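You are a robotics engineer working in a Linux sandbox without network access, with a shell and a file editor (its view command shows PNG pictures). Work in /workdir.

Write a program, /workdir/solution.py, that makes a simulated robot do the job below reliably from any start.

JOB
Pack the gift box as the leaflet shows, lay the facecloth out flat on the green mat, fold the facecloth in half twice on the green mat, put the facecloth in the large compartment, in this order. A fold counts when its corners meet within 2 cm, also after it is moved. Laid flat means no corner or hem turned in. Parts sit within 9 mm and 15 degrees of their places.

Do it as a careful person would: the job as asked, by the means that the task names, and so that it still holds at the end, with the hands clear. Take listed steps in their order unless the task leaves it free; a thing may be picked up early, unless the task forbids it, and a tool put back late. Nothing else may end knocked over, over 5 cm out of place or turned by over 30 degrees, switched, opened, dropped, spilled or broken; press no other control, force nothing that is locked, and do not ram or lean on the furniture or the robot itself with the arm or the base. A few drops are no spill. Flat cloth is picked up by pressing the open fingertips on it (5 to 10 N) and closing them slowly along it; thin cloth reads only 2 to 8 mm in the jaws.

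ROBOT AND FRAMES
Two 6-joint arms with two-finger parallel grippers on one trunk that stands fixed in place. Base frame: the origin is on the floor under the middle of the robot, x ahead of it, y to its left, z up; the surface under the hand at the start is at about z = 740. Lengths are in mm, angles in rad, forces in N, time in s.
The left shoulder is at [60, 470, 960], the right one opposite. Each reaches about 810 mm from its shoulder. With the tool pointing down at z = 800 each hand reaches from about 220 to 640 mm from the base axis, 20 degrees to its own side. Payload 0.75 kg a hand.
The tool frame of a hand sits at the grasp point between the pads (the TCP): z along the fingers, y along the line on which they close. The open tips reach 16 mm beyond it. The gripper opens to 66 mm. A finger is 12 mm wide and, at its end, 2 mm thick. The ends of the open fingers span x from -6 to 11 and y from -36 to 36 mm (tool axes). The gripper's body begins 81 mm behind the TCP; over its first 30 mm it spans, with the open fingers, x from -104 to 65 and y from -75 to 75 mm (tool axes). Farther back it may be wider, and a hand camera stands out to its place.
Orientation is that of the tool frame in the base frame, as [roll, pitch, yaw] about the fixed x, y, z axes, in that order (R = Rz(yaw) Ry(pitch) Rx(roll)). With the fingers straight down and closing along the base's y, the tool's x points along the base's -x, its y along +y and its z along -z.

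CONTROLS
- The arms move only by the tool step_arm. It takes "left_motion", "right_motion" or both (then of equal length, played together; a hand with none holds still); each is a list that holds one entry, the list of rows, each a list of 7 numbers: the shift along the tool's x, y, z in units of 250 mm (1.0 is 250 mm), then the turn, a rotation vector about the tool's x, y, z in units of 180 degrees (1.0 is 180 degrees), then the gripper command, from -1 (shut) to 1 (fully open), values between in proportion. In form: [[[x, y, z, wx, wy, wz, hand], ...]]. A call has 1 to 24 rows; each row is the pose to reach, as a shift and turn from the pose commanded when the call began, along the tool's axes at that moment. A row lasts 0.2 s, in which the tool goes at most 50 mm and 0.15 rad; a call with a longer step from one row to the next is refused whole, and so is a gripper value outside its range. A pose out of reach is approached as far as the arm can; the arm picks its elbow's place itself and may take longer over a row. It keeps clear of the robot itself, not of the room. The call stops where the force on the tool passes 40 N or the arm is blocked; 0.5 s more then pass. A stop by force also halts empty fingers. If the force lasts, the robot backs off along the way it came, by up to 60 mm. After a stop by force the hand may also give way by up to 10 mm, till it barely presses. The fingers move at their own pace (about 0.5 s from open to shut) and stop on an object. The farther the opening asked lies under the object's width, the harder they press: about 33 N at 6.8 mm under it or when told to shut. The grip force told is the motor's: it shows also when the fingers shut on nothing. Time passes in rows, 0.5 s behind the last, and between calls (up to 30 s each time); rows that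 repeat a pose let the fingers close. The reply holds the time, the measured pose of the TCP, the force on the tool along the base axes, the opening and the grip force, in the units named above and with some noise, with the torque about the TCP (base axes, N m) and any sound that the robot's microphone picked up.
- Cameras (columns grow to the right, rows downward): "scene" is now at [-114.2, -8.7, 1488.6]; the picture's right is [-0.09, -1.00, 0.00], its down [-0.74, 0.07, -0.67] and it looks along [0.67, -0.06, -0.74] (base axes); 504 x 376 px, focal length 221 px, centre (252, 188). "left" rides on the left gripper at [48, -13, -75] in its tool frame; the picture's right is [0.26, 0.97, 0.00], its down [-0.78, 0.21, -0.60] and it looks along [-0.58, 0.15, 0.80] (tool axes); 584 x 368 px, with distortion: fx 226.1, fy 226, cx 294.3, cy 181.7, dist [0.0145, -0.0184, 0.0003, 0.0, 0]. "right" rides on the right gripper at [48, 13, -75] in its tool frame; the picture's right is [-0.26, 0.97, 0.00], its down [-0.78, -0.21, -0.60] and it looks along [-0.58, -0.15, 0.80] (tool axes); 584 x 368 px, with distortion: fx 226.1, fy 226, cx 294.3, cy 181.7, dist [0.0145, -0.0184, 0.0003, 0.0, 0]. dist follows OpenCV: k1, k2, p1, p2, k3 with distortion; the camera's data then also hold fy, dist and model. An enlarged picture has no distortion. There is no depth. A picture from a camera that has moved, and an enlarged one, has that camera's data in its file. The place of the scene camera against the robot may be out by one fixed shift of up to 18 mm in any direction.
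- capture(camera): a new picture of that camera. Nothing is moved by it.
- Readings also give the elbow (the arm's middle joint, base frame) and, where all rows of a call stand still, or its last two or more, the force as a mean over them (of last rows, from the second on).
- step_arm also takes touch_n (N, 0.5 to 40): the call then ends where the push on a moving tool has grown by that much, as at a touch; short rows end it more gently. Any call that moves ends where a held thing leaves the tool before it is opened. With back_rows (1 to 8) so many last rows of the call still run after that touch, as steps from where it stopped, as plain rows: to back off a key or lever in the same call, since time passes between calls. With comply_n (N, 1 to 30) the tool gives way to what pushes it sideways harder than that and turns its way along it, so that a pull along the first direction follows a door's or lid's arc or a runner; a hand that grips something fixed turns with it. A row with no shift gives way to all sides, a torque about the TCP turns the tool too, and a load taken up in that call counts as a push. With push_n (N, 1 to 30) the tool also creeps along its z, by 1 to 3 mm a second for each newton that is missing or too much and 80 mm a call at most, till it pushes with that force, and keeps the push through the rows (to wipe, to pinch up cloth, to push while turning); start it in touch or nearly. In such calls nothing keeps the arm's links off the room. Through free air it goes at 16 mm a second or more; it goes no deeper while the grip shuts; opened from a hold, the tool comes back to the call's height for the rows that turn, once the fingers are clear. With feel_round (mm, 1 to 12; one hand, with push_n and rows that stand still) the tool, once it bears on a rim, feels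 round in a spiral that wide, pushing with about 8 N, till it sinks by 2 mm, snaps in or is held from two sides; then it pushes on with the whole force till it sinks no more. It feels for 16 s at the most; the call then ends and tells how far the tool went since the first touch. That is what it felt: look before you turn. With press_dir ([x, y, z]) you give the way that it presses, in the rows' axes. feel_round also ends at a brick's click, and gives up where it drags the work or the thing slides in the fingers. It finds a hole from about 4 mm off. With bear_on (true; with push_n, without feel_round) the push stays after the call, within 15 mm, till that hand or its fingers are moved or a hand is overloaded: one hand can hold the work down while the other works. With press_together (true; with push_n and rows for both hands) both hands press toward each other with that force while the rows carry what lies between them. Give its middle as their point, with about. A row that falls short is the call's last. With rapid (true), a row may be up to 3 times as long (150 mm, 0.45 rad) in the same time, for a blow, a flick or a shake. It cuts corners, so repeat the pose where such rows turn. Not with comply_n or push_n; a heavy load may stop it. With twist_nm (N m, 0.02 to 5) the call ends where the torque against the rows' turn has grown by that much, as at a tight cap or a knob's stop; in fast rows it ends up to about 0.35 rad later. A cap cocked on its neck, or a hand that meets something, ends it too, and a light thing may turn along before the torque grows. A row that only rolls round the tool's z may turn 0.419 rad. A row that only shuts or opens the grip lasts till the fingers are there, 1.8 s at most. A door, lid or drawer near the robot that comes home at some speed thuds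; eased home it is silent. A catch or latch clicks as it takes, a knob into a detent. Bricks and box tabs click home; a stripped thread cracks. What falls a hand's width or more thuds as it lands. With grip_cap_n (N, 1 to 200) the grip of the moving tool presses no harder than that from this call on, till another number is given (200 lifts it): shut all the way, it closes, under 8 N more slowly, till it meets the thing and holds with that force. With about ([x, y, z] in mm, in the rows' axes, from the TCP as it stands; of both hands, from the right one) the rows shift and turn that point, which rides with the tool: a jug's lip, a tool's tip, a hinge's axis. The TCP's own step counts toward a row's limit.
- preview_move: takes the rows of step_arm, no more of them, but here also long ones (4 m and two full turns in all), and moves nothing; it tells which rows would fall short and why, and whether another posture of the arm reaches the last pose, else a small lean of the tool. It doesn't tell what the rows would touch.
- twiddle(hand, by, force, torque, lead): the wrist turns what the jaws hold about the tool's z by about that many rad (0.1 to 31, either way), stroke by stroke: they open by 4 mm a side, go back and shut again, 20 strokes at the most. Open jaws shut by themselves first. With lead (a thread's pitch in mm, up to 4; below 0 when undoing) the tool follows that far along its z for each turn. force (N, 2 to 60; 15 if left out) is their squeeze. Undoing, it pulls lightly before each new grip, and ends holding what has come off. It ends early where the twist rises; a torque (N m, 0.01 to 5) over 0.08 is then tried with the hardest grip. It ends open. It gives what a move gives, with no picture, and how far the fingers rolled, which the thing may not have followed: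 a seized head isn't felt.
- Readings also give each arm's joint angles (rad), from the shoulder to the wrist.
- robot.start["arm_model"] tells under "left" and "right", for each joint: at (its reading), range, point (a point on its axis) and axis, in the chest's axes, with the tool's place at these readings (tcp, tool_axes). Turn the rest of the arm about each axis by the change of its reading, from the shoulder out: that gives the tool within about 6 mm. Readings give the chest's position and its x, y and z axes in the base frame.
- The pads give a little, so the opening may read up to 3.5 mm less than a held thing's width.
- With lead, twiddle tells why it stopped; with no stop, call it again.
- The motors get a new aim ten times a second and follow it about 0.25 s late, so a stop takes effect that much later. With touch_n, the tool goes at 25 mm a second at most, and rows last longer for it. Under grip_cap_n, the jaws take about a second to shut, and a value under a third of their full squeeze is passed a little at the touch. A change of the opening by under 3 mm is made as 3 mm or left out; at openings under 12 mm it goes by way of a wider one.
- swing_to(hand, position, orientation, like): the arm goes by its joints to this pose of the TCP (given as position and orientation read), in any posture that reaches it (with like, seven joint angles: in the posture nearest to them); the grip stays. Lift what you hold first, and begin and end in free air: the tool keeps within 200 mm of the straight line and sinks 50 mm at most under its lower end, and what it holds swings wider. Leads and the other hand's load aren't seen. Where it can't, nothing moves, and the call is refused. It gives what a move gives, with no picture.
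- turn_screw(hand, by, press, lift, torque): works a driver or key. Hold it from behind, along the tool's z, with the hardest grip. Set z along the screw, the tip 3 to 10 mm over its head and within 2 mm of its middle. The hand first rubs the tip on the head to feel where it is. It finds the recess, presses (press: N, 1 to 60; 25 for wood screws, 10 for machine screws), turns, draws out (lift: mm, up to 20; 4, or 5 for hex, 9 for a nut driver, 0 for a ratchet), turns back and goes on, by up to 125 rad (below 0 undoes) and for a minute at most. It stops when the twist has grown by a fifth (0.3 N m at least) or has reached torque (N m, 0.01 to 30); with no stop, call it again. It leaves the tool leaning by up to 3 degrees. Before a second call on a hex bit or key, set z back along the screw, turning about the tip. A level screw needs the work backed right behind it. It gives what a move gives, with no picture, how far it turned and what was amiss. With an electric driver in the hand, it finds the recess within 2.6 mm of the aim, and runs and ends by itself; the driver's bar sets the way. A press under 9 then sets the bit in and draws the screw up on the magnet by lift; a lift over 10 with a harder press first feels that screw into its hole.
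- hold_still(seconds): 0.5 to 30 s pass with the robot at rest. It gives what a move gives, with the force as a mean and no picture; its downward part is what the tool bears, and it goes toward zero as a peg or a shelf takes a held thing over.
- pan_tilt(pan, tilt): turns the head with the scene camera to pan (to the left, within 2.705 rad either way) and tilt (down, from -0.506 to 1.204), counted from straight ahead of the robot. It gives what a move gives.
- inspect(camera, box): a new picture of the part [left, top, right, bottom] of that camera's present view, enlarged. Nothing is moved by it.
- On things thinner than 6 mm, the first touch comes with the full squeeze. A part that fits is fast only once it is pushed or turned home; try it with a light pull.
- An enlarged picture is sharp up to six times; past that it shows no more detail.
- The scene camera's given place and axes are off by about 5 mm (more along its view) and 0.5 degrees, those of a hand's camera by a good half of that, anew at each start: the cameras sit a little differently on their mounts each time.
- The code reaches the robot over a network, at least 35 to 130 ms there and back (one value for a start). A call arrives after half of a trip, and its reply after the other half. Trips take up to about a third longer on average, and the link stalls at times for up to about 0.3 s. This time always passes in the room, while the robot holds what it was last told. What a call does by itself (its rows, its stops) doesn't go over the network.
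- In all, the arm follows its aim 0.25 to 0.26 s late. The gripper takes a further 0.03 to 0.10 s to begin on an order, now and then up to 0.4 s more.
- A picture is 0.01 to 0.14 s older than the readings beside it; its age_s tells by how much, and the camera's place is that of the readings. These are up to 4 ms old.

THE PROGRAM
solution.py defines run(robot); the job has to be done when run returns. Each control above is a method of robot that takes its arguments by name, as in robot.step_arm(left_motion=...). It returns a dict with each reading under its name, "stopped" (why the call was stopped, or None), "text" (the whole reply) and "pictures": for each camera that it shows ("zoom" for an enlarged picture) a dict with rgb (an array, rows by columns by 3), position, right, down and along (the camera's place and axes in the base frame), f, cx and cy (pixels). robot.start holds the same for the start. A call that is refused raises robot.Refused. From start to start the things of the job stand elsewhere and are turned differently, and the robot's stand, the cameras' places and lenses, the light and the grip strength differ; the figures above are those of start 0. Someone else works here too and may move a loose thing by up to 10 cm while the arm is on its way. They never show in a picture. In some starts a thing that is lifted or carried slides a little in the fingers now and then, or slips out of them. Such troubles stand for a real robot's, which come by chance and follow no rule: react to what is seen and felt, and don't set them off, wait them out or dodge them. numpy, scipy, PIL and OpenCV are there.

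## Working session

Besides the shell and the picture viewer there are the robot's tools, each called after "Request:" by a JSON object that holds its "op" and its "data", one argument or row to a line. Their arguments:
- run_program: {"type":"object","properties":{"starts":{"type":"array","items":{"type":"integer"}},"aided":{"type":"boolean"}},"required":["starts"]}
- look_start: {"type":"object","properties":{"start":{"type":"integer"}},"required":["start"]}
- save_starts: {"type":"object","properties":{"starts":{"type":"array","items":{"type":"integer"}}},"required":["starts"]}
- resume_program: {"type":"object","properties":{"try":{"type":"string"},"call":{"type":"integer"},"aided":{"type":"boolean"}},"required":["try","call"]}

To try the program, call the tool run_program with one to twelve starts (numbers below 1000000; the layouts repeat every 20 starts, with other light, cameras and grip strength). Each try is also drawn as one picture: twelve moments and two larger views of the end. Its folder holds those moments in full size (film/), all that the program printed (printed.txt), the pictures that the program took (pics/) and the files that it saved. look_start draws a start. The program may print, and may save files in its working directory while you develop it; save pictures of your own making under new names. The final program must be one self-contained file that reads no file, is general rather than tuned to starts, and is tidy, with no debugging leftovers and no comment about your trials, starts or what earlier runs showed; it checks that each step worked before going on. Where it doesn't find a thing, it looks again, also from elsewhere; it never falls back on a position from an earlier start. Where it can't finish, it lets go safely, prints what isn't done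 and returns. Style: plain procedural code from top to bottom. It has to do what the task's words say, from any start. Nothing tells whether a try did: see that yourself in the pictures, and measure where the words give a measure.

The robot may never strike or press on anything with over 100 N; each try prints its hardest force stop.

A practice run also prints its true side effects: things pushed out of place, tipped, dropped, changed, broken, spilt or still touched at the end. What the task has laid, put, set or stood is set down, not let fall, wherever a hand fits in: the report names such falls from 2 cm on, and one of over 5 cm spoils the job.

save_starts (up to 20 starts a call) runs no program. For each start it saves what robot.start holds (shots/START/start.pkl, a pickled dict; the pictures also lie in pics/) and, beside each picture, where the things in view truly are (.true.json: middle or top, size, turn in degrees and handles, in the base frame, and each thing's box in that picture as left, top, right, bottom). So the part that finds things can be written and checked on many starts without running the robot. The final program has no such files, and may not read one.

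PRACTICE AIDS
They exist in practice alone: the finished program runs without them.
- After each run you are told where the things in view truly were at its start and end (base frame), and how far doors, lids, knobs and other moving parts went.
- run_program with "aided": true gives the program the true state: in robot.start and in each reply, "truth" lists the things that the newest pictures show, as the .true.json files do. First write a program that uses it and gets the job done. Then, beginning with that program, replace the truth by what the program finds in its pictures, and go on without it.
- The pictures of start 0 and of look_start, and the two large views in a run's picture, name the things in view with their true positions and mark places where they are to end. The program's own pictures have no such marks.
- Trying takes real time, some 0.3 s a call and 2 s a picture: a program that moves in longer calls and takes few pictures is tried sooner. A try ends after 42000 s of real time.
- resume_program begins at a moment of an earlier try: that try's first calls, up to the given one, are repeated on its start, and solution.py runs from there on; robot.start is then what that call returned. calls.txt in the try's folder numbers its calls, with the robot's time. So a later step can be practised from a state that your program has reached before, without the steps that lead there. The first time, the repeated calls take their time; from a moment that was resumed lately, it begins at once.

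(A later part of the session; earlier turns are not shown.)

```bash
cd /workdir; cat dev/m2_calib.py
```

```text
# ---------------------------------------------------------------- mat, box and calibration

MAT_HALF, MAT_TOP = 175.0, TABLE + 4
BOX_LONG, BOX_WIDE, BOX_TOP, BOX_FLOOR, WALL = 167.5, 103.5, TABLE + 40, TABLE + 3, 3.0
DIVIDER_TOP, DIVIDER_X = TABLE + 36, (30.5, 99.5)
ARM_DOUBT = np.r_[np.radians([1.2, 0.6, 0.6, 3, 3, 3]), 5, 5, 3, np.radians([0.3, 0.3]), 2, 2, 2, np.radians([0.3] * 3)]
SCENE_DOUBT = np.r_[10, 10, 10, np.radians([0.5] * 3)]


def rectangle(half_x, half_y, z):
    """The sides of a level rectangle, anticlockwise."""
    corners = [(half_x, -half_y, z), (half_x, half_y, z), (-half_x, half_y, z), (-half_x, -half_y, z)]
    return list(zip(corners, corners[1:] + corners[:1]))


def place_frame(place):
    """The frame of a thing that lies flat at [x, y, yaw]; its z stays that of the room."""
    return flat_frame(place[0], place[1], 0, place[2])


def find_mat(view):
    """Rough place of the mat: a green square with no green round it."""
    inside, outside = (along_segments(rectangle(MAT_HALF + d, MAT_HALF + d, MAT_TOP), 25)[0] for d in (-8, 8))
    green = np.clip((greenness(view, 1.0) - 0.25) * 5, -1, 1)
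    weights = np.r_[np.ones(len(inside)), -np.ones(len(outside))] / (2 * len(inside))
    return best_place(*search_places([(view, green, np.r_[inside, outside], weights)], (450, 130), 260, np.arange(-24, 25, 1.5)))


def find_box(view, near=(450, -170), reach=260):
    """Rough place of the box: red walls round a floor that is not red."""
    walls = np.concatenate([along_segments(rectangle(BOX_LONG - 2, BOX_WIDE - 2, z), 20)[0] for z in (TABLE + 12, TABLE + 32)])
    floor = level_grid((-100, 20), (-50, 51), BOX_FLOOR, 25).reshape(-1, 3)
    red = np.clip((-greenness(view, 1.0) - 0.35) * 3, 0, 1)
    weights = np.r_[np.full(len(walls), 1 / len(walls)), np.full(len(floor), -1 / len(floor))]
    return best_place(*search_places([(view, red, np.r_[walls, floor], weights)], near, reach, np.arange(-30, 31, 1.5)))


def landmark_edges(name, eye):
    """Edges of the mat or box as (kind, points, directions) in its frame, as seen from `eye` in that frame.

    A step edge has the green of the mat, or the red of the box, on its left as seen from the eye.
    """
    if name == 'mat':
        lines = [pair for g in range(-150, 151, 50)
                 for pair in (((g, -150, MAT_TOP), (g, 150, MAT_TOP)), ((-150, g, MAT_TOP), (150, g, MAT_TOP)))]
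        return [('grid', *along_segments(lines, 10)), ('green', *along_segments(rectangle(MAT_HALF, MAT_HALF, MAT_TOP), 10))]
    outer, inner = (BOX_LONG, BOX_WIDE), (BOX_LONG - WALL, BOX_WIDE - WALL)
    steps = []
    for k, (a, b) in enumerate(rectangle(*outer, BOX_TOP)):
        from_outside = np.cross(np.subtract(b, a), eye - a)[2] < 0
        steps.append(rectangle(*inner, BOX_TOP)[k][::-1] if from_outside else (a, b))
    side = BOX_WIDE - WALL - 3
    dividers = [((x, -side, DIVIDER_TOP), (x, side, DIVIDER_TOP)) for x in DIVIDER_X]
    dividers += [((DIVIDER_X[0] + 4, y, DIVIDER_TOP), (DIVIDER_X[1] - 4, y, DIVIDER_TOP)) for y in (-50.75, 0, 50.75)]
    dividers += [((DIVIDER_X[1] + 4, y, DIVIDER_TOP), (BOX_LONG - 8, y, DIVIDER_TOP)) for y in (-33.8, 33.8)]
    return [('red', *along_segments(steps, 8)), ('divider', *along_segments(dividers, 8))]


def match_landmark(view, name, place, search):
    """Look `search` pixels to either side of the landmark's edges: (points, pixels, normals) of those found."""
    matrix = place_frame(place)
    if 'colour' not in view:
        view['colour'], view['clear'] = np.dstack([blur(view['rgb'][..., 1], 0.7), greenness(view)]), clear_of_fingers(view)
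    offsets = np.arange(-search - 4, search + 4.1, 0.5)
    inner, found = offsets[8:-8], []
    for kind, points, directions in landmark_edges(name, carry(np.linalg.inv(matrix), view['frame'][:3, 3])):
        pixels, normals, profile = cross_sections(view, view['colour'], carry(matrix, points), directions @ matrix[:3, :3].T, offsets)
        level, tint = np.log(profile[..., 0] + 8), profile[..., 1]
        left, right = tint[:, 1:-15], tint[:, 15:-1]
        if kind in ('grid', 'divider'):
            response = level[:, 8:-8] - np.maximum(level[:, 1:-15], level[:, 15:-1])
            if kind == 'grid':
                response *= np.minimum(left, right) > 0.2
            shape = profile[:, 8:-8, 0] * (response > 0.03)
        else:
            sense = 1 if kind == 'green' else -1
            response = sense * (left - right) * (sense * left > 0.3) * (sense * right < 0.45) / 5
            shape = abs(profile[:, 10:-6, 0] - profile[:, 6:-10, 0]) * (response > 0.05)
        offset, height = peaks(shape * np.maximum(response, 0) ** 0.25, inner)
        pixels = pixels + normals * offset[:, None]
        good = (height > 0) & in_picture(view, pixels, 6) & (sample(view['clear'], pixels) > 0.9)
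        if kind in ('grid', 'divider') and search > 9:
            good[:] = False
        found.append((points[good], pixels[good], normals[good]))
    return [np.concatenate(parts) for parts in zip(*found)]


def edge_gaps(view, camera, place, match):
    points, pixels, normals = match
    return np.sum((project(view, carry(place_frame(place), points), camera) - pixels) * normals, axis=1)


def robust_fit(gaps, start, doubt, scale, centre=None, rounds=4):
    """Gauss-Newton fit with Cauchy weights on the gaps and a normal prior on the parameters."""
    x = np.array(start, float)
    centre = x.copy() if centre is None else centre
    for _ in range(rounds):
        base = gaps(x)
        slopes = np.stack([(gaps(x + 1e-3 * doubt[k] * np.eye(len(x))[k]) - base) / 1e-3 for k in range(len(x))], axis=1)
        weights = 1 / (scale ** 2 + base ** 2)
        x = x - doubt * np.linalg.solve(slopes.T * weights @ slopes + np.eye(len(x)), slopes.T @ (weights * base) + (x - centre) / doubt)
    return x


def align_view(view, names, spread):
    """Match a view with the landmarks from a rough camera pose; keeps the matches in the view."""
    told = view['frame']
    pivot = (told @ np.linalg.inv(S['camera'][view['name']]))[:3, 3] if view['name'] != 'scene' else told[:3, 3]

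    def moved(x):
        return frame(rot(x[3:]), pivot - rot(x[3:]) @ pivot + x[:3]) @ told

    x = np.zeros(6)
    for search in [s for s in (45, 32, 22, 14, 9, 6, 4, 3) if s <= spread]:
        view['matches'] = {name: match_landmark(view, name, S[name], search) for name in names}
        x = robust_fit(lambda x: np.concatenate([edge_gaps(view, moved(x), S[name], m) for name, m in view['matches'].items()]),
                       x, np.r_[[4.0] * 3, [0.03] * 3], search / 3, np.zeros(6), 3)
        view['frame'] = moved(x)
    gaps = np.concatenate([edge_gaps(view, view['frame'], S[name], m) for name, m in view['matches'].items()])
    return int(np.sum(abs(gaps) < 1)), len(gaps)


def adjust(views):
    """Fit both arms, the head camera, the mat and the box to the matches of all views at once."""
    def unpack(x):
        return dict(left=x[:17], right=x[17:34], scene=x[34:40], mat=x[40:43], box=x[43:46])

    def gaps(x):
        values, result = unpack(x), []
        for view in views:
            camera = camera_frame(view, values[view['name']])
            result += [edge_gaps(view, camera, values[name], match) for name, match in view['matches'].items()]
        return np.concatenate(result)

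    start = np.r_[S['errors']['left'], S['errors']['right'], S['scene_error'], S['mat'], S['box']]
    doubt = np.r_[ARM_DOUBT, ARM_DOUBT, SCENE_DOUBT, [100.0] * 6]
    for scale in (6.0, 1.0):
        start = robust_fit(gaps, start, doubt, scale, np.r_[np.zeros(40), start[40:]], 3)
    values = unpack(start)
    S.update(errors={hand: values[hand] for hand in HANDS}, scene_error=values['scene'], mat=values['mat'], box=values['box'])
    for view in views:
        view['frame'] = camera_frame(view)
    return float(np.median(abs(gaps(start))))


def on_mat(x, y, z=MAT_TOP):
    return carry(place_frame(S['mat']), (x, y, z))


def in_box(x, y, z=BOX_FLOOR):
    return carry(place_frame(S['box']), (x, y, z))


def seen_from(name, points):
    """The points in the frame of the mat or of the box."""
    return carry(np.linalg.inv(place_frame(S[name])), points)


def mat_corners(beyond=0.0, z=MAT_TOP):
    return np.array([on_mat(x * (MAT_HALF + beyond), y * (MAT_HALF + beyond), z) for x in (-1, 1) for y in (-1, 1)])


def look_at_box():
    return look_at([in_box(x, y, z) for x in (-BOX_LONG, BOX_LONG) for y in (-BOX_WIDE, BOX_WIDE) for z in (TABLE, BOX_TOP)], 35)


def within_reach(hand, pose):
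    """The pose, drawn toward the shoulder as far as needed for the arm to reach it."""
    pose = np.array(pose, float)
    for _ in range(40):
        if reachable(hand, pose):
            break
        pose[:2] += 10 * unit(S['shoulder'][hand][:2] - pose[:2])
    return pose


def calibrate():
    """Find the mat and the box, then fit the errors of both arms and all cameras to pictures of them."""
    for hand in HANDS:
        pin_command(hand)
    park(*HANDS)
    for pan, tilt in ((-0.1, 0.8), (0.15, 0.9), (-0.3, 0.9)):
        S['reply'] = S['robot'].pan_tilt(pan=pan, tilt=tilt)
        S['mat'], score = find_mat(look('scene'))
        if score > 0.4:
            break
    else:
        raise RuntimeError('the green mat was not found')
    S['box'] = vec(S['mat'][0], S['mat'][1] - 310, 0)
    views = [look_at(mat_corners(), 35)]
    align_view(views[0], ['mat'], 22)
    adjust(views)
    S['box'], score = find_box(look_at([(200, -450, TABLE), (700, 100, TABLE), (200, 100, TABLE), (700, -450, TABLE)]))
    if score < 0.25:
        raise RuntimeError('the gift box was not found')
    views.append(look_at_box())
    align_view(views[1], ['box'], 14)
    adjust(views)
    stations = {
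        'left': [pose_at(on_mat(-120, 0, TABLE + 240), 0), pose_at(on_mat(-170, -90, TABLE + 140), 25),
                 pose_at(on_mat(-190, 90, TABLE + 110), -10, 20, 70), pose_at(on_mat(-60, 140, TABLE + 130), -90),
                 pose_at(on_mat(70, 130, TABLE + 140), -150), pose_at(on_mat(30, -40, TABLE + 170), -45, 25),
                 pose_at(on_mat(-150, 30, TABLE + 380), -20, 10)],
        'right': [pose_at(on_mat(-150, -190, TABLE + 230), 55, 10), pose_at(on_mat(-160, -110, TABLE + 140), 25, 25, 60),
                  pose_at(on_mat(-90, -170, TABLE + 130), 115, 20, 60), pose_at(in_box(10, 0, TABLE + 160), 10, 10),
                  pose_at(in_box(-40, 50, TABLE + 190), -70), pose_at(in_box(-190, -30, TABLE + 190), 15),
                  pose_at(in_box(-30, -190, TABLE + 230), 90)]}
    for hand in HANDS:
        taken = 0
        for station in stations[hand]:
            station = within_reach(hand, station)
            go(hand, [shifted(S['aim'][hand], max(0, station[2] - S['aim'][hand][2]) * UP), station] if taken else station)
            view = look(hand)
            names = ['mat'] if hand == 'left' or taken == 0 else ['mat', 'box']
            close, found = align_view(view, names, (45, 22, 14, 9)[min(taken, 3)])
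            if close > max(50, 0.6 * found):
                views.append(view)
                adjust(views)
                taken += 1
                S['aim'][hand] = frame_pose(hand, tool_now(hand))
        if taken < 4:
            raise RuntimeError(f'the {hand} hand could not be calibrated')
        park(hand)
    for view in views:
        align_view(view, list(view['matches']), 4)
    for name in ('scene', *HANDS):
        tints = np.concatenate([np.diff(log_colour(view), axis=2)[hull_mask(view, mat_corners(-10)) & view['clear']]
                                for view in views if view['name'] == name])
        S['mat_tint'][name] = np.median(tints[tints[:, 0] > np.percentile(tints[:, 0], 40)], axis=0)
    return adjust(views)
```

```bash
cd /workdir; cat dev/m5_clothsee.py
```

```text
# ---------------------------------------------------------------- seeing the cloth

SIDE = 278.0                                # of the facecloth
PITCH = 1.5                                 # of a top view


def disc(radius):
    size = 2 * int(round(radius)) + 1
    return cv2.getStructuringElement(cv2.MORPH_ELLIPSE, (size, size))


def morph(mask, operation, radius):
    return cv2.morphologyEx(mask.astype(np.uint8), operation, disc(radius)) > 0


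def largest_part(mask):
    labels, count = ndimage.label(mask)
    return labels == np.argmax(np.bincount(labels.ravel(), minlength=2)[1:]) + 1


def tint(view, sigma=0.8):
    """log(green / red) and log(blue / green), counted from what this camera makes of the mat."""
    return np.diff(log_colour(view, sigma), axis=2) - S['mat_tint'][view['name']]


def cloth_mask(view, region):
    """The facecloth's pixels, yellow with white stripes, within the outline of the points `region`."""
    scale = view['focal'][0] / norm(np.mean(region, axis=0) - view['frame'][:3, 3])
    green, blue = np.moveaxis(tint(view), 2, 0)
    allowed = hull_mask(view, region) & clear_of_fingers(view) & (green < -0.27) & (green > -0.95)
    yellow = morph(allowed & (blue < -0.36), cv2.MORPH_OPEN, 1.5 * scale)
    yellow &= largest_part(morph(yellow, cv2.MORPH_CLOSE, 11 * scale))
    if not yellow.any():
        return yellow
    bright = view['rgb'][..., 1] > 0.8 * np.median(view['rgb'][..., 1][yellow])
    white = morph(allowed & bright & (blue > -0.01), cv2.MORPH_OPEN, 2 * scale) & morph(yellow, cv2.MORPH_DILATE, 14 * scale)
    between = allowed & morph(yellow | white, cv2.MORPH_CLOSE, 11 * scale)
    rims = allowed & (green < -0.32) & hull_mask(view, mat_corners(-3)) & (bright | morph(yellow, cv2.MORPH_DILATE, 16 * scale))
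    rims = morph(rims, cv2.MORPH_OPEN, 1.2 * scale)
    return ndimage.binary_fill_holes(largest_part(morph(yellow | white | between | rims, cv2.MORPH_CLOSE, 2 * scale)))


def grain(view):
    """The fine texture of a picture, at an even contrast."""
    level = np.log(view['rgb'][..., :2].mean(axis=2) + 8)
    detail = blur(level, 0.6) - blur(level, 2.2)
    return detail / np.sqrt(blur(detail ** 2, 2.5) + 2e-5) * clear_of_fingers(view)


def relief(views, mask, origin, normal, depths):
    """The places of the first view's masked pixels, by matching the views on planes `depths` along `normal`."""
    low, high = np.maximum([columns.min() - 8, rows.min() - 8], 0), np.array([columns.max(), rows.max()]) + 9
    crop = np.s_[low[1]:high[1], low[0]:high[0]]
    grains = [grain(view) for view in views]
    own, inside, eye = grains[0][crop], mask[crop].astype(np.float32), views[0]['frame'][:3, 3]
    frame_corners = vec((0, 0), (1, 0), (1, 1), (0, 1)) * (high - low)
    lines, scores = sight_lines(views[0], frame_corners + low), []
    for depth in depths:
        on_plane = eye + lines * (((origin - eye) @ normal + depth) / (lines @ normal))[:, None]
        agree = energy = 0
        for view, other in zip(views[1:], grains[1:]):
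            warp = cv2.getPerspectiveTransform(np.float32(frame_corners), np.float32(project(view, on_plane)))
            other = cv2.warpPerspective(other, warp, own.shape[::-1], flags=cv2.INTER_LINEAR | cv2.WARP_INVERSE_MAP)
            agree, energy = agree + own * other, energy + (own ** 2 * (other != 0) + other ** 2) / 2
        scores.append(sum(share * blur(agree * inside, sigma) / (blur(energy * inside, sigma) + 0.05) for sigma, share in ((2.5, 0.6), (7, 0.4))))
    depth, score = np.zeros((2, *own.shape), np.float32)
    depth[mask[crop]], score[mask[crop]] = peaks(np.array(scores)[:, mask[crop]].T, depths)
    sure = score > 0.4
    sure &= abs(depth - ndimage.median_filter(nearest_values(depth, sure), 15)) < 6
    patches = ndimage.label(sure & (ndimage.morphological_gradient(nearest_values(depth, sure), 3) < 8))[0]
    sure = (patches > 0) & (np.bincount(patches.ravel())[patches] > 120)
    depth = cv2.medianBlur(nearest_values(depth, sure), 5)[mask[crop]]
    lines = sight_lines(views[0], np.c_[columns, rows])
    return eye + lines * (((origin - eye) @ normal + depth) / (lines @ normal))[:, None]


def nearest_values(image, known):
    """The image with every unknown pixel taken from the nearest known one."""
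    return image[tuple(ndimage.distance_transform_edt(~known, return_distances=False, return_indices=True))]


def top_view(points, floor):
    """The cloth from straight above: heights over `floor` on a grid, and its outline (anticlockwise, every mm)."""
    origin = points[:, :2].min(axis=0) - 30
    cells = np.round((points[:, :2] - origin) / PITCH).astype(int)
    height = np.full(cells.max(axis=0) + 21, -99, np.float32)
    np.maximum.at(height, tuple(cells.T), points[:, 2] - floor)
    seen = height > -99
    mask = ndimage.binary_fill_holes(largest_part(morph(morph(seen, cv2.MORPH_CLOSE, 2), cv2.MORPH_OPEN, 1)))
    rim = max(cv2.findContours(mask.astype(np.uint8), cv2.RETR_EXTERNAL, cv2.CHAIN_APPROX_NONE)[0], key=len)[:, 0, ::-1]
    rim = ndimage.gaussian_filter1d(origin + PITCH * rim, 1.2, axis=0, mode='wrap')
    length = np.r_[0, np.cumsum(np.linalg.norm(np.diff(rim, axis=0), axis=1))]
    outline = np.stack([np.interp(np.arange(length[-1]), length, rim[:, k]) for k in (0, 1)], axis=1)
    return dict(origin=origin, mask=mask, height=nearest_values(height, seen) * mask, outline=outline, floor=floor,
                area=mask.sum() * PITCH ** 2, middle=np.r_[origin + PITCH * np.argwhere(mask).mean(axis=0), floor])


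def top_values(cloth, key, points):
    return sample(cloth[key], ((np.asarray(points)[..., :2] - cloth['origin']) / PITCH)[..., ::-1])


def fit_line(points):
    """Middle, direction (from the first point toward the last) and scatter of a run of points."""
    middle = points.mean(axis=0)
    _, spread, axes = np.linalg.svd(points - middle, full_matrices=False)
    return middle, axes[0] * np.sign(axes[0] @ (points[-1] - points[0])), spread[-1] / np.sqrt(len(points))


def crossing(a, u, b, v):
    return a + u * np.linalg.lstsq(np.c_[u, -v], b - a, rcond=None)[0][0]


def outline_corners(cloth):
    """The outline's convex corners, each with a `doubt` that is low for a true corner lying single and flat."""
    outline, found = cloth['outline'], []
    back, ahead = (unit(np.roll(outline, k, axis=0) - outline) for k in (24, -24))
    bend = np.degrees(np.arctan2(ahead[:, 0] * back[:, 1] - ahead[:, 1] * back[:, 0], np.sum(ahead * back, axis=1))) % 360
    for k in np.nonzero((bend == ndimage.minimum_filter1d(bend, 31, mode='wrap')) & (bend < 135))[0]:
        (a, u, rough_a), (b, v, rough_b) = (fit_line(outline[(k + sense * np.arange(6, 42)) % len(outline)]) for sense in (1, -1))
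        tip, inward = crossing(a, u, b, v), np.r_[unit(u + v), 0]
        blunt, angle = norm(tip - outline[k]), np.degrees(np.arccos(np.clip(u @ v, -1, 1)))
        tip = np.r_[tip if blunt < 6 else outline[k], cloth['floor']]
        heights = top_values(cloth, 'height', [tip[:2] + s * u + t * v for s in range(6, 40, 4) for t in range(6, 46 - s, 4)])
        doubt = abs(angle - 90) / 12 + max(0, blunt - 3) / 3 + (rough_a + rough_b) / 1.5 + max(0, np.percentile(heights, 80) - 7) / 4
        found.append(dict(tip=tip, inward=inward, angle=angle, height=float(np.median(heights)), doubt=doubt))
    return sorted(found, key=lambda corner: corner['doubt'])


def table_region():
    """The space in which the cloth may lie: the mat, the table to its left, and a little more."""
    return np.array([on_mat(x, y, z) for x in (-215, 260) for y in (-215, 330) for z in (TABLE, TABLE + 70)])


def rough_outline(region):
    """Points round the cloth as the head camera sees it, taken to lie on the mat."""
    view = look_at(region, 0)
    mask = cloth_mask(view, region)
    if mask.sum() < 300:
        raise RuntimeError('the facecloth was not found')
    rim = cv2.findContours(mask.astype(np.uint8), cv2.RETR_EXTERNAL, cv2.CHAIN_APPROX_NONE)[0][0][::6, 0]
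    return on_level(view, rim, MAT_TOP + 6)


def survey_poses(hand, points):
    """Three hand poses, as near and as steep as may be, from which all these points are seen."""
    target = (points.min(axis=0) + points.max(axis=0)) / 2
    out = unit((target - S['shoulder'][hand]) * (1, 1, 0))
    side, options = np.cross(UP, out), []
    for reach, slant, turn, dip in itertools.product((280, 340, 400, 460, 520, 580), (5, 15, 25, 33), (0, -30, 30, -60, 60), (13, 17, 21, 25)):
        eye = target + reach * (np.cos(np.radians(slant)) * UP - np.sin(np.radians(slant)) * out)
        eyes = [eye + reach * (a * side - b * out) for a, b in ((0.14, 0.05), (0, 0), (-0.1, 0.11))]
        pose = camera_pose(hand, eye, target, bearing(out) + turn, dip)
        if reachable(hand, pose):
            cost = reach + 5 * slant + abs(turn) / 2 + 100 * max(0, 10 - free_margin(hand, pose, points))
            options.append((cost, eyes, bearing(out) + turn, dip))
    for _, eyes, yaw, dip in sorted(options, key=lambda option: option[0]):
        poses = [camera_pose(hand, eye, target, yaw, dip) for eye in eyes]
        if all(reachable(hand, pose) for pose in poses):
            return poses
    raise RuntimeError('the facecloth lies out of reach')


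def survey_cloth(hand='left'):
    """Look at the lying cloth from three places and return its top view."""
    rough, views = rough_outline(table_region()), []
    for pose in survey_poses(hand, rough):
        go(hand, pose, 66, step=40, turn=7.5, rest=2)
        views.append(look_at(rough, 60, hand))
        told = views[-1]['frame']
        close, found = align_view(views[-1], ['mat'], 4)
        if close < max(40, 0.7 * found):
            views[-1]['frame'] = told
    views = views[1:] + views[:1]
    mask = cloth_mask(views[0], np.r_[table_region()])
    cloth = top_view(relief(views, mask, on_mat(0, 0), UP, np.arange(-9, 100, 1.5)), MAT_TOP)
    cloth['corners'] = outline_corners(cloth)
    return cloth


def flat_view(height=3.0):
    """The top view of a cloth that lies low on the mat, from the head camera alone."""
    region = np.r_[mat_corners(60), mat_corners(60, MAT_TOP + 30)]
    view = look_at(region, 0)
    rows, columns = np.nonzero(cloth_mask(view, region))
    if len(rows) < 300:
        raise RuntimeError('the facecloth was not found on the mat')
    cloth = top_view(on_level(view, np.c_[columns, rows], MAT_TOP + height), MAT_TOP)
    cloth['corners'] = outline_corners(cloth)
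    return cloth


def corner_toward(cloth, direction):
    """The point of the outline that lies farthest toward this bearing on the mat."""
    way = heading(S['mat'][2] + direction)[:2]
    return np.r_[cloth['outline'][np.argmax(cloth['outline'] @ way)] + way, cloth['floor']]


def nearest_rim(cloth, point):
    return np.r_[cloth['outline'][np.argmin(np.linalg.norm(cloth['outline'] - point[:2], axis=1))], cloth['floor']]
```

```bash
cd /workdir; cat dev/m6_cloth.py; cat dev/x5.py dev/x8.py dev/x6.py
```

```text
# ---------------------------------------------------------------- handling the cloth

def tips_now(hand):
    return carry(tool_now(hand), (0, 0, TIP))


def tips_pose(point, yaw, lean):
    """The hand pose with the fingertips at this point; `lean` is a level vector in degrees."""
    pose = np.r_[point, yaw, lean[:2]]
    return shifted(pose, -TIP * pose_frame(pose)[:3, 2])


def outward(hand, point):
    return unit((point[:3] - S['shoulder'][hand]) * (1, 1, 0))


def hold_pose(hand, point, yaw, lean=(0, 0, 0)):
    """A pose with the fingertips at this point that leans outward as far as the arm's reach calls for."""
    for extra in sorted(range(-30, 85, 2), key=abs):
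        pose = tips_pose(point, yaw, lean + extra * outward(hand, point))
        if reachable(hand, pose):
            return pose
    raise RuntimeError(f'the {hand} hand cannot reach {np.round(point)}')


def pinch_pose(hand, point, across, prefer=0.0, also=(0, 0, 0)):
    """A pose with both fingertips down at the point, closing at right angles to the bearing `across` if it can.

    `prefer` is the wished yaw, counted from the arm's own bearing.  None if the point is out of reach.
    """
    out, options = bearing(outward(hand, point)), []
    for half_turn, swerve, lean in itertools.product((0, 180), (0, -10, 10, -20, 20, -30, 30, -45, 45, -60, 60), range(-30, 46, 3)):
        yaw = out + wrap(across + half_turn + swerve - out)
        options.append((2 * abs(swerve) + abs(lean) + abs(yaw - out - prefer) / 6, yaw, lean))
    for _, yaw, lean in sorted(options):
        pose = tips_pose(point + 6 * abs(np.sin(np.radians(lean))) * UP, yaw, lean * heading(yaw))
        if all(reachable(hand, shifted(pose, shift)) for shift in (-6 * UP, 60 * UP, also)):
            return pose
    return None


def holds_cloth(hand):
    return opening(hand) > 0.7


def squeeze(*hands):
    """Jaws that stopped early on soft folds press only lightly: order them shut afresh."""
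    for _ in range(3):
        weak = [hand for hand in hands if S['reply'][hand + '_finger_force'] < 14 and opening(hand) > 4.5]
        if weak:
            log('weak', [(opening(h), S['reply'][h + '_finger_force']) for h in weak])
            set_jaws({hand: max(3.3, opening(hand) - 6) for hand in weak})
            log(' mid', [(opening(h), S['reply'][h + '_finger_force']) for h in weak])
            set_jaws({hand: 0 for hand in weak})
            log(' now', [(opening(h), S['reply'][h + '_finger_force']) for h in weak])


def pinch(poses, height, width=34.0, lift=30.0):
    """Press open fingertips on cloth that lies so high over the poses, shut them slowly and lift a little."""
    def raised(by):
        return {hand: within_reach(hand, shifted(pose, by * UP)) for hand, pose in poses.items()}

    move_pair([raised(height + 100), raised(height + 35)], widths={hand: width for hand in poses}, step=40, turn=7.5)
    settle(*poses, within=2, tries=1)
    for depth in (3, 6, 9):
        move_pair([raised(height + 5), raised(-depth)], step=12)
        for _ in range(6):
            widths = [*np.arange(max(map(opening, poses)) - 7, 7, -7), 0]
            if play({hand: [pose] * len(widths) for hand, pose in raised(-depth).items()}, {hand: widths for hand in poses}):
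                break
        squeeze(*poses)
        log('pinch', depth, [(opening(h), S['reply'][h + '_finger_force'], S['reply'][h + '_ft_force'][2], round(float(tips_now(h)[2] - MAT_TOP), 1)) for h in poses])
        move_pair([raised(lift)], widths={hand: 0 for hand in poses}, step=12)
        poses = {hand: pose for hand, pose in poses.items() if not holds_cloth(hand)}
        if not poses:
            return True
        width = min(width + 8, 66)
        set_jaws({hand: width for hand in poses})
    return False


def grip_pose(hand, point, body, prefer=0.0):
    """The pose for a pinch whose ridge runs toward the bearing `body`; remembers that way in the hand."""
    pose = pinch_pose(hand, point, body, prefer)
    S['body'][hand] = wrap(body - pose[3])
    return pose


def pinch_corner(hand, corner, prefer=0.0, inset=28.0):
    return pinch({hand: grip_pose(hand, corner['tip'] + inset * corner['inward'], bearing(corner['inward']), prefer)}, corner['height'])


def pinch_near_hem(cloth):
    """Each hand pinches its end of the hem that lies toward the robot."""
    right, left = (corner_toward(cloth, direction) for direction in (-135, 135))
    along = unit(left - right)
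    inward = 22 * np.cross(along, UP)
    return pinch({'right': grip_pose('right', right + inward + 18 * along, bearing(along)),
                  'left': grip_pose('left', left + inward - 18 * along, bearing(-along))}, 10, 40)


def yaw_for(hand, body_bearing, point):
    """The yaw at which the held cloth leaves the fingers toward this bearing, within the wrist's range."""
    out = bearing(outward(hand, point))
    return out + np.clip(wrap(body_bearing - S['body'][hand] - out), -140, 140)


def side_pose(point, back):
    """The right hand level, camera below, pointing to the left at this point from so far back."""
    return pose_at(point - (0, back, 0), 75, 90, 90)


def block(middle, half_x, half_y, below, above):
    return np.array([middle + (x, y, z) for x in (-half_x, half_x) for y in (-half_y, half_y) for z in (-below, above)])


def lowest_point(near):
    """The lowest tip of the hanging cloth and the way up from it, from three pictures of the right hand."""
    sights = []
    for aside in (-45, 45, 0):
        go('right', side_pose(near + (aside, 0, 10), 175), 66, rest=2)
        view = look('right')
        rows, columns = np.nonzero(cloth_mask(view, block(near, 130, 110, 45, 220)))
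        if len(rows) < 200:
            return None, None
        lines = sight_lines(view, np.c_[columns, rows])
        sights.append((view['frame'][:3, 3], unit(lines[np.argsort(lines[:, 2] / lines[:, 1])[:6]].mean(axis=0))))
    across = np.concatenate([np.eye(3) - np.outer(line, line) for _, line in sights])
    aims = np.concatenate([eye - line * (line @ eye) for eye, line in sights])
    tip = np.linalg.lstsq(across, aims, rcond=None)[0]
    eye = sights[-1][0]
    spokes = eye + lines * (tip[1] - eye[1]) / lines[:, 1:2] - tip
    ring = spokes[abs(np.linalg.norm(spokes, axis=1) - 24) < 5]
    log('tip', tip, 'residual', norm(across @ tip - aims), 'true', corners()[corners()[:, 2].argmin()], 'ring', len(ring))
    if norm(across @ tip - aims) > 5 or len(ring) < 20:
        return tip, None
    return tip, unit(ring.mean(axis=0))


def take_lowest_corner():
    """The left hand lifts the cloth clear, and the right one takes the corner that hangs lowest."""
    near = vec(S['box'][0] - 95, S['mat'][1] - 90, TABLE + 150)
    rise, top = tips_now('left') * (1, 1, 0) + (MAT_TOP + 200) * UP, near + (0, 25, 370)
    go('left', [hold_pose('left', rise, S['aim']['left'][3]), hold_pose('left', top, yaw_for('left', -90, top))], step=35)
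    go('right', [pose_at(near + vec(0, -230, 110), 60, 30, 90), pose_at(near + vec(0, -195, 40), 75, 80, 90)], 66, step=40, turn=7.5)
    for _ in range(7):
        tip, inward = lowest_point(near) if holds_cloth('left') else (None, None)
        if tip is None:
            return False
        if np.any(abs(tip - near - (0, 0, 15)) > (38, 55, 30)):
            top += np.clip(near - tip, -60, 60)
            go('left', hold_pose('left', top, S['aim']['left'][3]), step=15, rest=8)
        elif inward is not None:
            grip = tip + 20 * inward
            go('right', side_pose(grip, 90))
            settle('right', within=2, tries=1)
            go('right', side_pose(grip, -4), step=15, rest=1)
            set_jaws({'right': 0}, 3)
            if holds_cloth('right'):
                S['body']['right'] = 0.0
                return holds_cloth('left')
            go('right', side_pose(grip, 100), 66)
    return False


def pair_poses(right_tips, line, span, splay=0.0, left_rise=0.0):
    """Both hands' poses for holding the cloth, the left one `span` away toward the bearing `line`.

    `splay` turns the hands toward the cloth where it trails on the right of that line.
    """
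    points = {'right': right_tips, 'left': right_tips + np.sqrt(span ** 2 - left_rise ** 2) * heading(line) + left_rise * UP}
    bodies = {'right': line - splay, 'left': line + 180 + splay}
    return {hand: hold_pose(hand, point, yaw_for(hand, bodies[hand], point)) for hand, point in points.items()}


def move_pair(path, **options):
    """Take both hands through a list of pair poses; True if both still hold the cloth."""
    move({hand: [poses[hand] for poses in path] for hand in path[0]}, **options)
    return all(holds_cloth(hand) for hand in path[0])


def lay_tent(span):
    """Stretch the cloth between two opposite corners and drag it down, so that a third corner trails toward the robot."""
    def poses(dragged, z, splay=0, left_rise=0, share=1.0):
        return pair_poses(on_mat(-135, -95, MAT_TOP + z) + dragged * heading(-15), 75, share * span, splay, left_rise)

    start = poses(60, 300, share=0.93)
    move_pair([{hand: (S['aim'][hand] + start[hand]) / 2 for hand in HANDS}, start], step=25, turn=5)
    study(lambda s: poses(60, 300, share=s / span), span)
    move_pair([poses(0, 225)], step=20, rest=3)
    H['tag'] = 'tent'; look_at([tips_now('left'), tips_now('right'), on_mat(-150, 50)], 60); cloth_log('tent'); H['tag'] = None
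    return move_pair([poses(15, 175), poses(115, 85, -10), poses(160, 60, -20, -50)], step=18)


def hands_apart():
    return norm(tips_now('left') - tips_now('right'))


def stretch(poses_at, span):
    """Part the hands from this span until the cloth holds them back; returns the span that keeps it taut."""
    while span < 400 and move_pair([poses_at(span)], step=10, rest=1) and span - hands_apart() < 7:
        span += 18
    log('stretch', span, hands_apart())
    return hands_apart() + 5


def sheet_poses(x, z, span, splay=0, right_y=-116):
    return pair_poses(on_mat(x, right_y, MAT_TOP + z), 90 + S['mat'][2], span, splay)


def raise_sheet(x, splay=0):
    """Lift the cloth by two neighbouring corners until it hangs taut above x; returns the span."""
    span = min(hands_apart(), 230)
    start = sheet_poses(x, 295, span, splay)
    move_pair([{hand: (S['aim'][hand] + start[hand]) / 2 for hand in HANDS}, start], step=25, turn=5)
    return stretch(lambda span: sheet_poses(x, 295, span, splay), span + 15)


def drag_path(hang, finish=6.0):
    """(distance dragged, height) of a hand that lays down cloth hanging this long, keeping it in slight tension."""
    lead = 12 + hang / 12
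    return [(0, hang + 8), (14, hang - 5), (35 + 0.7 * lead, hang - 35), (hang / 2 + lead, hang / 2),
            (hang - 35 + 0.7 * lead, 35), (hang + 4, finish)]


def lay_square():
    """Stretch the cloth between two neighbouring corners and drag it down flat toward the robot."""
    span = raise_sheet(0)
    move_pair([sheet_poses(90, 285, span)], step=20, rest=4)
    H['tag'] = 'sheet'; look_at([tips_now('left'), tips_now('right'), on_mat(130, 0)], 60); cloth_log('sheet'); H['tag'] = None
    return move_pair([sheet_poses(90 - dragged, z, span) for dragged, z in drag_path(252, 15)], step=18)


def slide(strokes, height, width=40.0):
    """Press fingertips on cloth that lies so high and draw its top layer along: a (point, shift, yaw) per hand."""
    def poses(z, share):
        return {hand: within_reach(hand, shifted(start[hand], z * UP + share[hand])) for hand in strokes}

    start = {hand: pinch_pose(hand, point, yaw, also=shift) for hand, (point, shift, yaw) in strokes.items()}
    still, drawn = ({hand: share * shift for hand, (_, shift, _) in strokes.items()} for share in (0, 1))
    move_pair([poses(120, still), poses(height + 25, still)], widths={hand: width for hand in strokes}, step=40, turn=7.5)
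    settle(*strokes, within=2, tries=1)
    move_pair([poses(height + 8, still), poses(height - 4, still)], step=10)
    goal = {hand: tips_now(hand) + drawn[hand] for hand in strokes}
    log('pressed', [(S['reply'][h + '_ft_force'], round(tips_now(h)[2] - MAT_TOP, 1)) for h in strokes])
    for _ in range(3):
        move_pair([poses(height - 4, drawn)], step=7)
        short = {hand: (goal[hand] - tips_now(hand)) * (1, 1, 0) for hand in strokes}
        log('short', short)
        if max(map(norm, short.values())) < 2.5:
            break
        drawn = {hand: drawn[hand] + np.clip(0.8 * short[hand], -12, 12) for hand in strokes}
    there = {hand: (tips_now(hand) - carry(pose_frame(start[hand]), (0, 0, TIP))) * (1, 1, 0) for hand in strokes}
    move_pair([poses(height + 6, there)])
    move_pair([poses(height + 30, there), poses(110, there)], step=20)


def tips_aim(hand):
    return carry(pose_frame(S['aim'][hand]), (0, 0, TIP))


def square_corners(cloth):
    """Near right, near left, far left and far right corner."""
    return np.array([corner_toward(cloth, direction) for direction in (-135, 135, 45, -45)])


def first_fold(cloth):
    """Pinch the middles of the side hems, lift the cloth doubled, and drag it down away from the robot."""
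    near_right, near_left, far_left, far_right = square_corners(cloth)
    right, left = (nearest_rim(cloth, (near + far) / 2) for near, far in ((near_right, far_right), (near_left, far_left)))
    along = unit(left - right)
    ahead = np.cross(along, UP)
    poses = {'right': grip_pose('right', right + 20 * along - 7.5 * ahead, bearing(along)), 'left': grip_pose('left', left - 20 * along - 2.5 * ahead, bearing(-along))}
    if not pinch(poses, 5, 44):
        return False
    log('pinched', [tips_now(h) - carry(pose_frame(poses[h]), (0, 0, TIP)) for h in HANDS])
    span, x = hands_apart(), seen_from('mat', (left + right) / 2)[0]
    move_pair([sheet_poses(x, 160, span), sheet_poses(-150, 160, span)], step=20)
    span = stretch(lambda span: sheet_poses(-185, 150, span), span + 10)
    move_pair([sheet_poses(-185, 145, span)], rest=2)
    settle(*HANDS, within=8, tries=0)
    H['tag'] = 'sheet'; look_at([tips_now('left'), tips_now('right'), on_mat(-150, 0)], 60); cloth_log('sheet'); H['tag'] = None
    log('hands', tips_now('right'), tips_now('left'))
    path = [(14, 124), (55, 90), (95, 55), (135, 25), (160, 12), (175, 8)]
    return move_pair([sheet_poses(dragged - 185, z, span) for dragged, z in path], step=15)


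def scoop_pose(hand, lower_tip, inward, width, yaw):
    """The pose that leans toward `inward` as far as the gripper's body allows, with the lower fingertip at this point."""
    tilt = min(55, 45 + width / 4)
    across = np.cos(np.radians(tilt)) * inward + np.sin(np.radians(tilt)) * UP
    return hold_pose(hand, lower_tip + (width / 2 + 2) * across, yaw, tilt * inward)


def scoop(hand, edge, inward, depth, width):
    """Slide the lower finger over the mat under an edge and shut the upper one on it; returns where it gripped."""
    def pose(x, z, opened=width):
        return scoop_pose(hand, edge + x * inward + z * UP, inward, opened, wrap(bearing(inward) + 90, 180))

    go(hand, [within_reach(hand, shifted(pose(-10, 0), z * UP)) for z in (130, 20)], width, step=40, turn=7.5)
    settle(hand, within=1.5, tries=2)
    go(hand, [pose(-10, 6), pose(-10, -2)], step=8)
    level = (tips_now(hand) - tips_aim(hand))[2] - 2
    if abs(seen_from('mat', edge - 10 * inward)[:2]).max() > MAT_HALF - 3:
        level = max(level, 1.5)
        go(hand, pose(-10, level + 2))
    go(hand, pose(depth, level), step=4)
    lag = (tips_aim(hand) - tips_now(hand)) @ inward
    log('scoop level', level, 'lag', tips_now(hand) - tips_aim(hand), S['reply'][hand + '_ft_force'], S['aim'][hand])
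    if lag > 6:
        go(hand, pose(depth, level + 2), rest=1)
    go(hand, pose(depth, level - 2))
    H['tag'] = 'edge'; look(hand); H['tag'] = None
    for _ in range(4):
        widths = [*np.arange(opening(hand) - 6, 9, -6), 0]
        if play({hand: [pose(depth, level - 1, max(opened, 10)) for opened in widths]}, {hand: widths}):
            break
    squeeze(hand)
    gripped = tips_now(hand)
    go(hand, pose(depth, 20, 10), 0, step=10)
    log('lifted', opening(hand), S['reply'][hand + '_finger_force'], gripped - edge)
    H['tag'] = 'edge'; look_at([edge], 90); cloth_log('edge'); H['tag'] = None
    return gripped


def short_end(cloth, side):
    """The near corner at the left (1) or right (-1) end of the folded cloth, and the way along that end."""
    near, far = (corner_toward(cloth, side * direction) for direction in (135, 45))
    return near, unit(nearest_rim(cloth, near + 85 * unit(far - near)) - near)


def lean_back(hand, point, way, yaw, most):
    """A pose at the point with the wrist ahead of the fingers toward `way`, by `most` degrees or as many as it can."""
    poses = (tips_pose(point, yaw, -lean * way) for lean in np.arange(most, -30, -3))
    return next((pose for pose in poses if reachable(hand, pose)), None) if most else None


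def slip_off(hand, way, width, aside):
    """Open, lower finger nearly still, then draw the fingers off the held edge: so far toward `way`, and up."""
    tool = pose_frame(S['aim'][hand])
    upper = tool[:3, 1] * -np.sign(tool[:3, 1] @ way)
    opened = within_reach(hand, shifted(S['aim'][hand], 0.3 * (width - opening(hand)) * (upper @ UP * UP + 0.4 * upper)))
    go(hand, opened, width, step=3, rest=1)
    first = shifted(opened, aside * way + 8 * UP)
    go(hand, [within_reach(hand, shifted(first, z * UP + extra * way)) for z, extra in ((0, 0), (35, 8), (110, 8))], step=10)


def second_fold(cloth):
    """Take both layers at the strip's left end, draw the strip away from the box, and turn that half over like a page."""
    corner, along = short_end(cloth, 1)
    inward = np.cross(along, UP)
    gripped = scoop('left', corner + 52 * along, inward, 27, 40) - corner
    if opening('left') < 3.6:
        return False
    pull = BOX_WIDE + 168 - seen_from('box', corner_toward(cloth, -135))[1]
    go('left', shifted(S['aim']['left'], pull * heading(S['mat'][2] + 90)), step=12)
    H['tag'] = 'pulled'; corner, end_along = short_end(flat_view(), -1); cloth_log('pulled'); H['tag'] = None
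    start, end = tips_aim('left') * (1, 1, 0) + MAT_TOP * UP, corner + (gripped @ along + 3) * end_along + (gripped @ inward - 4.5) * np.cross(UP, end_along)
    way, yaw = unit(end - start), bearing(end_along)
    path = [hold_pose('left', start + share * (end - start) + z * UP, yaw, lean * way) for share, z, lean in ((0.25, 62, 28), (0.5, 88, 5))]
    path += [lean_back('left', start + share * (end - start) + z * UP, way, yaw, lean) for share, z, lean in ((0.8, 62, 25), (0.97, 30, 42), (1, 18, 42))]
    go('left', path[:2], step=12)
    H['tag'] = 'turn'; look_at([start, end], 90); cloth_log('turn'); H['tag'] = None
    go('left', path[2:4], step=12)
    settle('left', within=2, tries=1)
    go('left', path[4], step=12)
    H['tag'] = 'turn'; look_at([start, end], 90); cloth_log('turn'); H['tag'] = None
    log('end', S['aim']['left'], tips_now('left') - tips_aim('left'), corner, end_along)
    held = holds_cloth('left')
    slip_off('left', way, 36, 30)
    return held


def stow_cloth(cloth):
    """Take all four layers at their hems, lift the packet over the wall and drag it down in the large compartment."""
    def pose(y, z, lean):
        return hold_pose('right', in_box(x, y, BOX_FLOOR + z), S['box'][2], lean * heading(S['box'][2] + 90))

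    corner, along = short_end(cloth, -1)
    gripped = scoop('right', corner + 52 * along, np.cross(UP, along), 30, 50) - corner
    x = -67.5 - 72 + gripped @ along
    if opening('right') < 5:
        return False
    here = seen_from('box', tips_aim('right'))[1]
    go('right', [pose(here + 25, 90, 35), pose(here + 30, 185, 25), pose(80, 185, 5), pose(80, 140, 0)], step=15, rest=3)
    H['tag'] = 'carry'; look_at([tips_now('right'), in_box(-67, 60)], 90); cloth_log('carry'); log(tips_now('right')); H['tag'] = None
    go('right', [pose(*step) for step in ((72, 113, 3), (38, 78, 12), (2, 45, 20), (-20, 20, 22), (-27, 14, 22))], step=12)
    H['tag'] = 'carry'; look_at([tips_now('right'), in_box(-67, 60)], 90); cloth_log('laid'); H['tag'] = None
    held = holds_cloth('right')
    slip_off('right', heading(S['box'][2] - 90), 60, 8)
    return held


def let_go(*hands, away=(0, 0, 0)):
    set_jaws({hand: 30 for hand in hands}, 2)
    move({hand: [shifted(S['aim'][hand], vec(*away) + 12 * UP), within_reach(hand, shifted(S['aim'][hand], vec(*away) + 110 * UP))] for hand in hands}, step=20)
def study(poses_at, span):
    for s in np.arange(span - 16, span + 17, 8):
        move_pair([poses_at(s)], step=4, rest=2)
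        d = tips_now('left') - tips_now('right'); u = unit(d)
        log('study %.0f meas %.1f' % (s, norm(d)), 'F', [round(float(np.dot(S['reply'][h + '_ft_force'], u)), 1) for h in HANDS], [(opening(h), S['reply'][h + '_finger_force']) for h in HANDS])
def experiment(resumed):
    calib_or_resume(resumed)
    snapmat('start')
    cloth = survey_cloth()
    for corner in sorted(cloth['corners'], key=lambda c: -norm(c['tip'] - cloth['middle']))[:2]:
        corner = dict(corner, inward=unit(cloth['middle'] - corner['tip']))
        if pinch_corner('left', corner, inset=18): break
    grip_log('first'); log('body', S['body'], S['aim']['left'])
    H['tag'] = 'air'; ok = take_lowest_corner(); log('air', ok)
    H['tag'] = 'took'; look_at([tips_now('left'), tips_now('right')], 70); H['tag'] = None; grip_log('took')
    if not ok: return
    span = norm(tips_now('left') - tips_now('right')) - 6
    log('lay', span, lay_tent(span)); let_go('left'); park('left'); snapmat('tri'); ckpt('tri')
    cloth = survey_cloth(); held = tips_now('right')
    options = [c for c in cloth['corners'] if 150 < norm(c['tip'] - held) < 300]
    if not options: return log('no apex')
    best = min(options, key=lambda c: c['doubt'])
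    ok = pinch_corner('left', best); grip_log('apex'); log('body', S['body'], S['aim']['left'])
    if not ok: return
    log('lay', lay_square(240)); let_go(*HANDS); park(*HANDS); snapmat('square'); survey_cloth(); ckpt('square')
def spread():
    c = corners(); return '3d %.0f xy %.0f' % tuple(max(norm((a - b)[:k]) for a in c for b in c) for k in (3, 2))
def hem_view(cloth):
    H['tag'] = 'hem'; q = square_corners(cloth); look_at([q[0], q[1], q[0] + (40, 0, 0), q[1] + (40, 0, 0)], 15); H['tag'] = None
def back_end(resumed):
    cloth = flat_log('before')
    if 'fine' in resumed:
        log('fold', first_fold(cloth), tips_now('right'), tips_now('left')); let_go(*HANDS); park(*HANDS); cloth = flat_log('fold1'); hem_view(cloth); ckpt('fold1')
    if 'fold2' not in resumed:
        ok = second_fold(cloth); park('left'); cloth = flat_log('fold2'); log('fold2', ok, spread())
        if not ok: return
        survey_cloth(); park('left')
        c = corner_toward(cloth, -135); go('right', camera_pose('right', c + (-60, -130, 90), c + (30, 30, 10), 60), 66); H['tag'] = 'side'; look_at([c + (50, 50, 10)], 75, 'right'); H['tag'] = None; park('right')
        ckpt('fold2')
    ok = stow_cloth(cloth); park('right'); H['tag'] = 'stowed'; look_at_box(); cloth_log('stowed'); log('stow', ok, spread())
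experiment = back_end
def experiment(resumed):
    park(*HANDS)
    cloth = flat_log('before')
    for n in range(2):
        ok = pinch_near_hem(cloth); grip_log('near')
        if not ok: return
        log('lay', lay_square(), tips_now('right'), tips_now('left')); let_go(*HANDS); park(*HANDS); cloth = flat_log('laid')
        far = square_corners(cloth)[2:].mean(axis=0)
        slide(far - 18 * heading(S['mat'][2]), on_mat(142, 0) - far); park('left'); cloth = flat_log('fine')
        if H['truth']['facecloth']['lies_open'] > 0.96: break
    ckpt('fine')
    log('fold', first_fold(cloth), tips_now('right'), tips_now('left')); let_go(*HANDS); park(*HANDS); flat_log('fold1'); cloth = survey_cloth(); ckpt('fold1')
    log('fold2', second_fold(cloth), tips_now('left')); let_go('left'); park('left'); flat_log('fold2'); cloth = survey_cloth(); ckpt('fold2')
```

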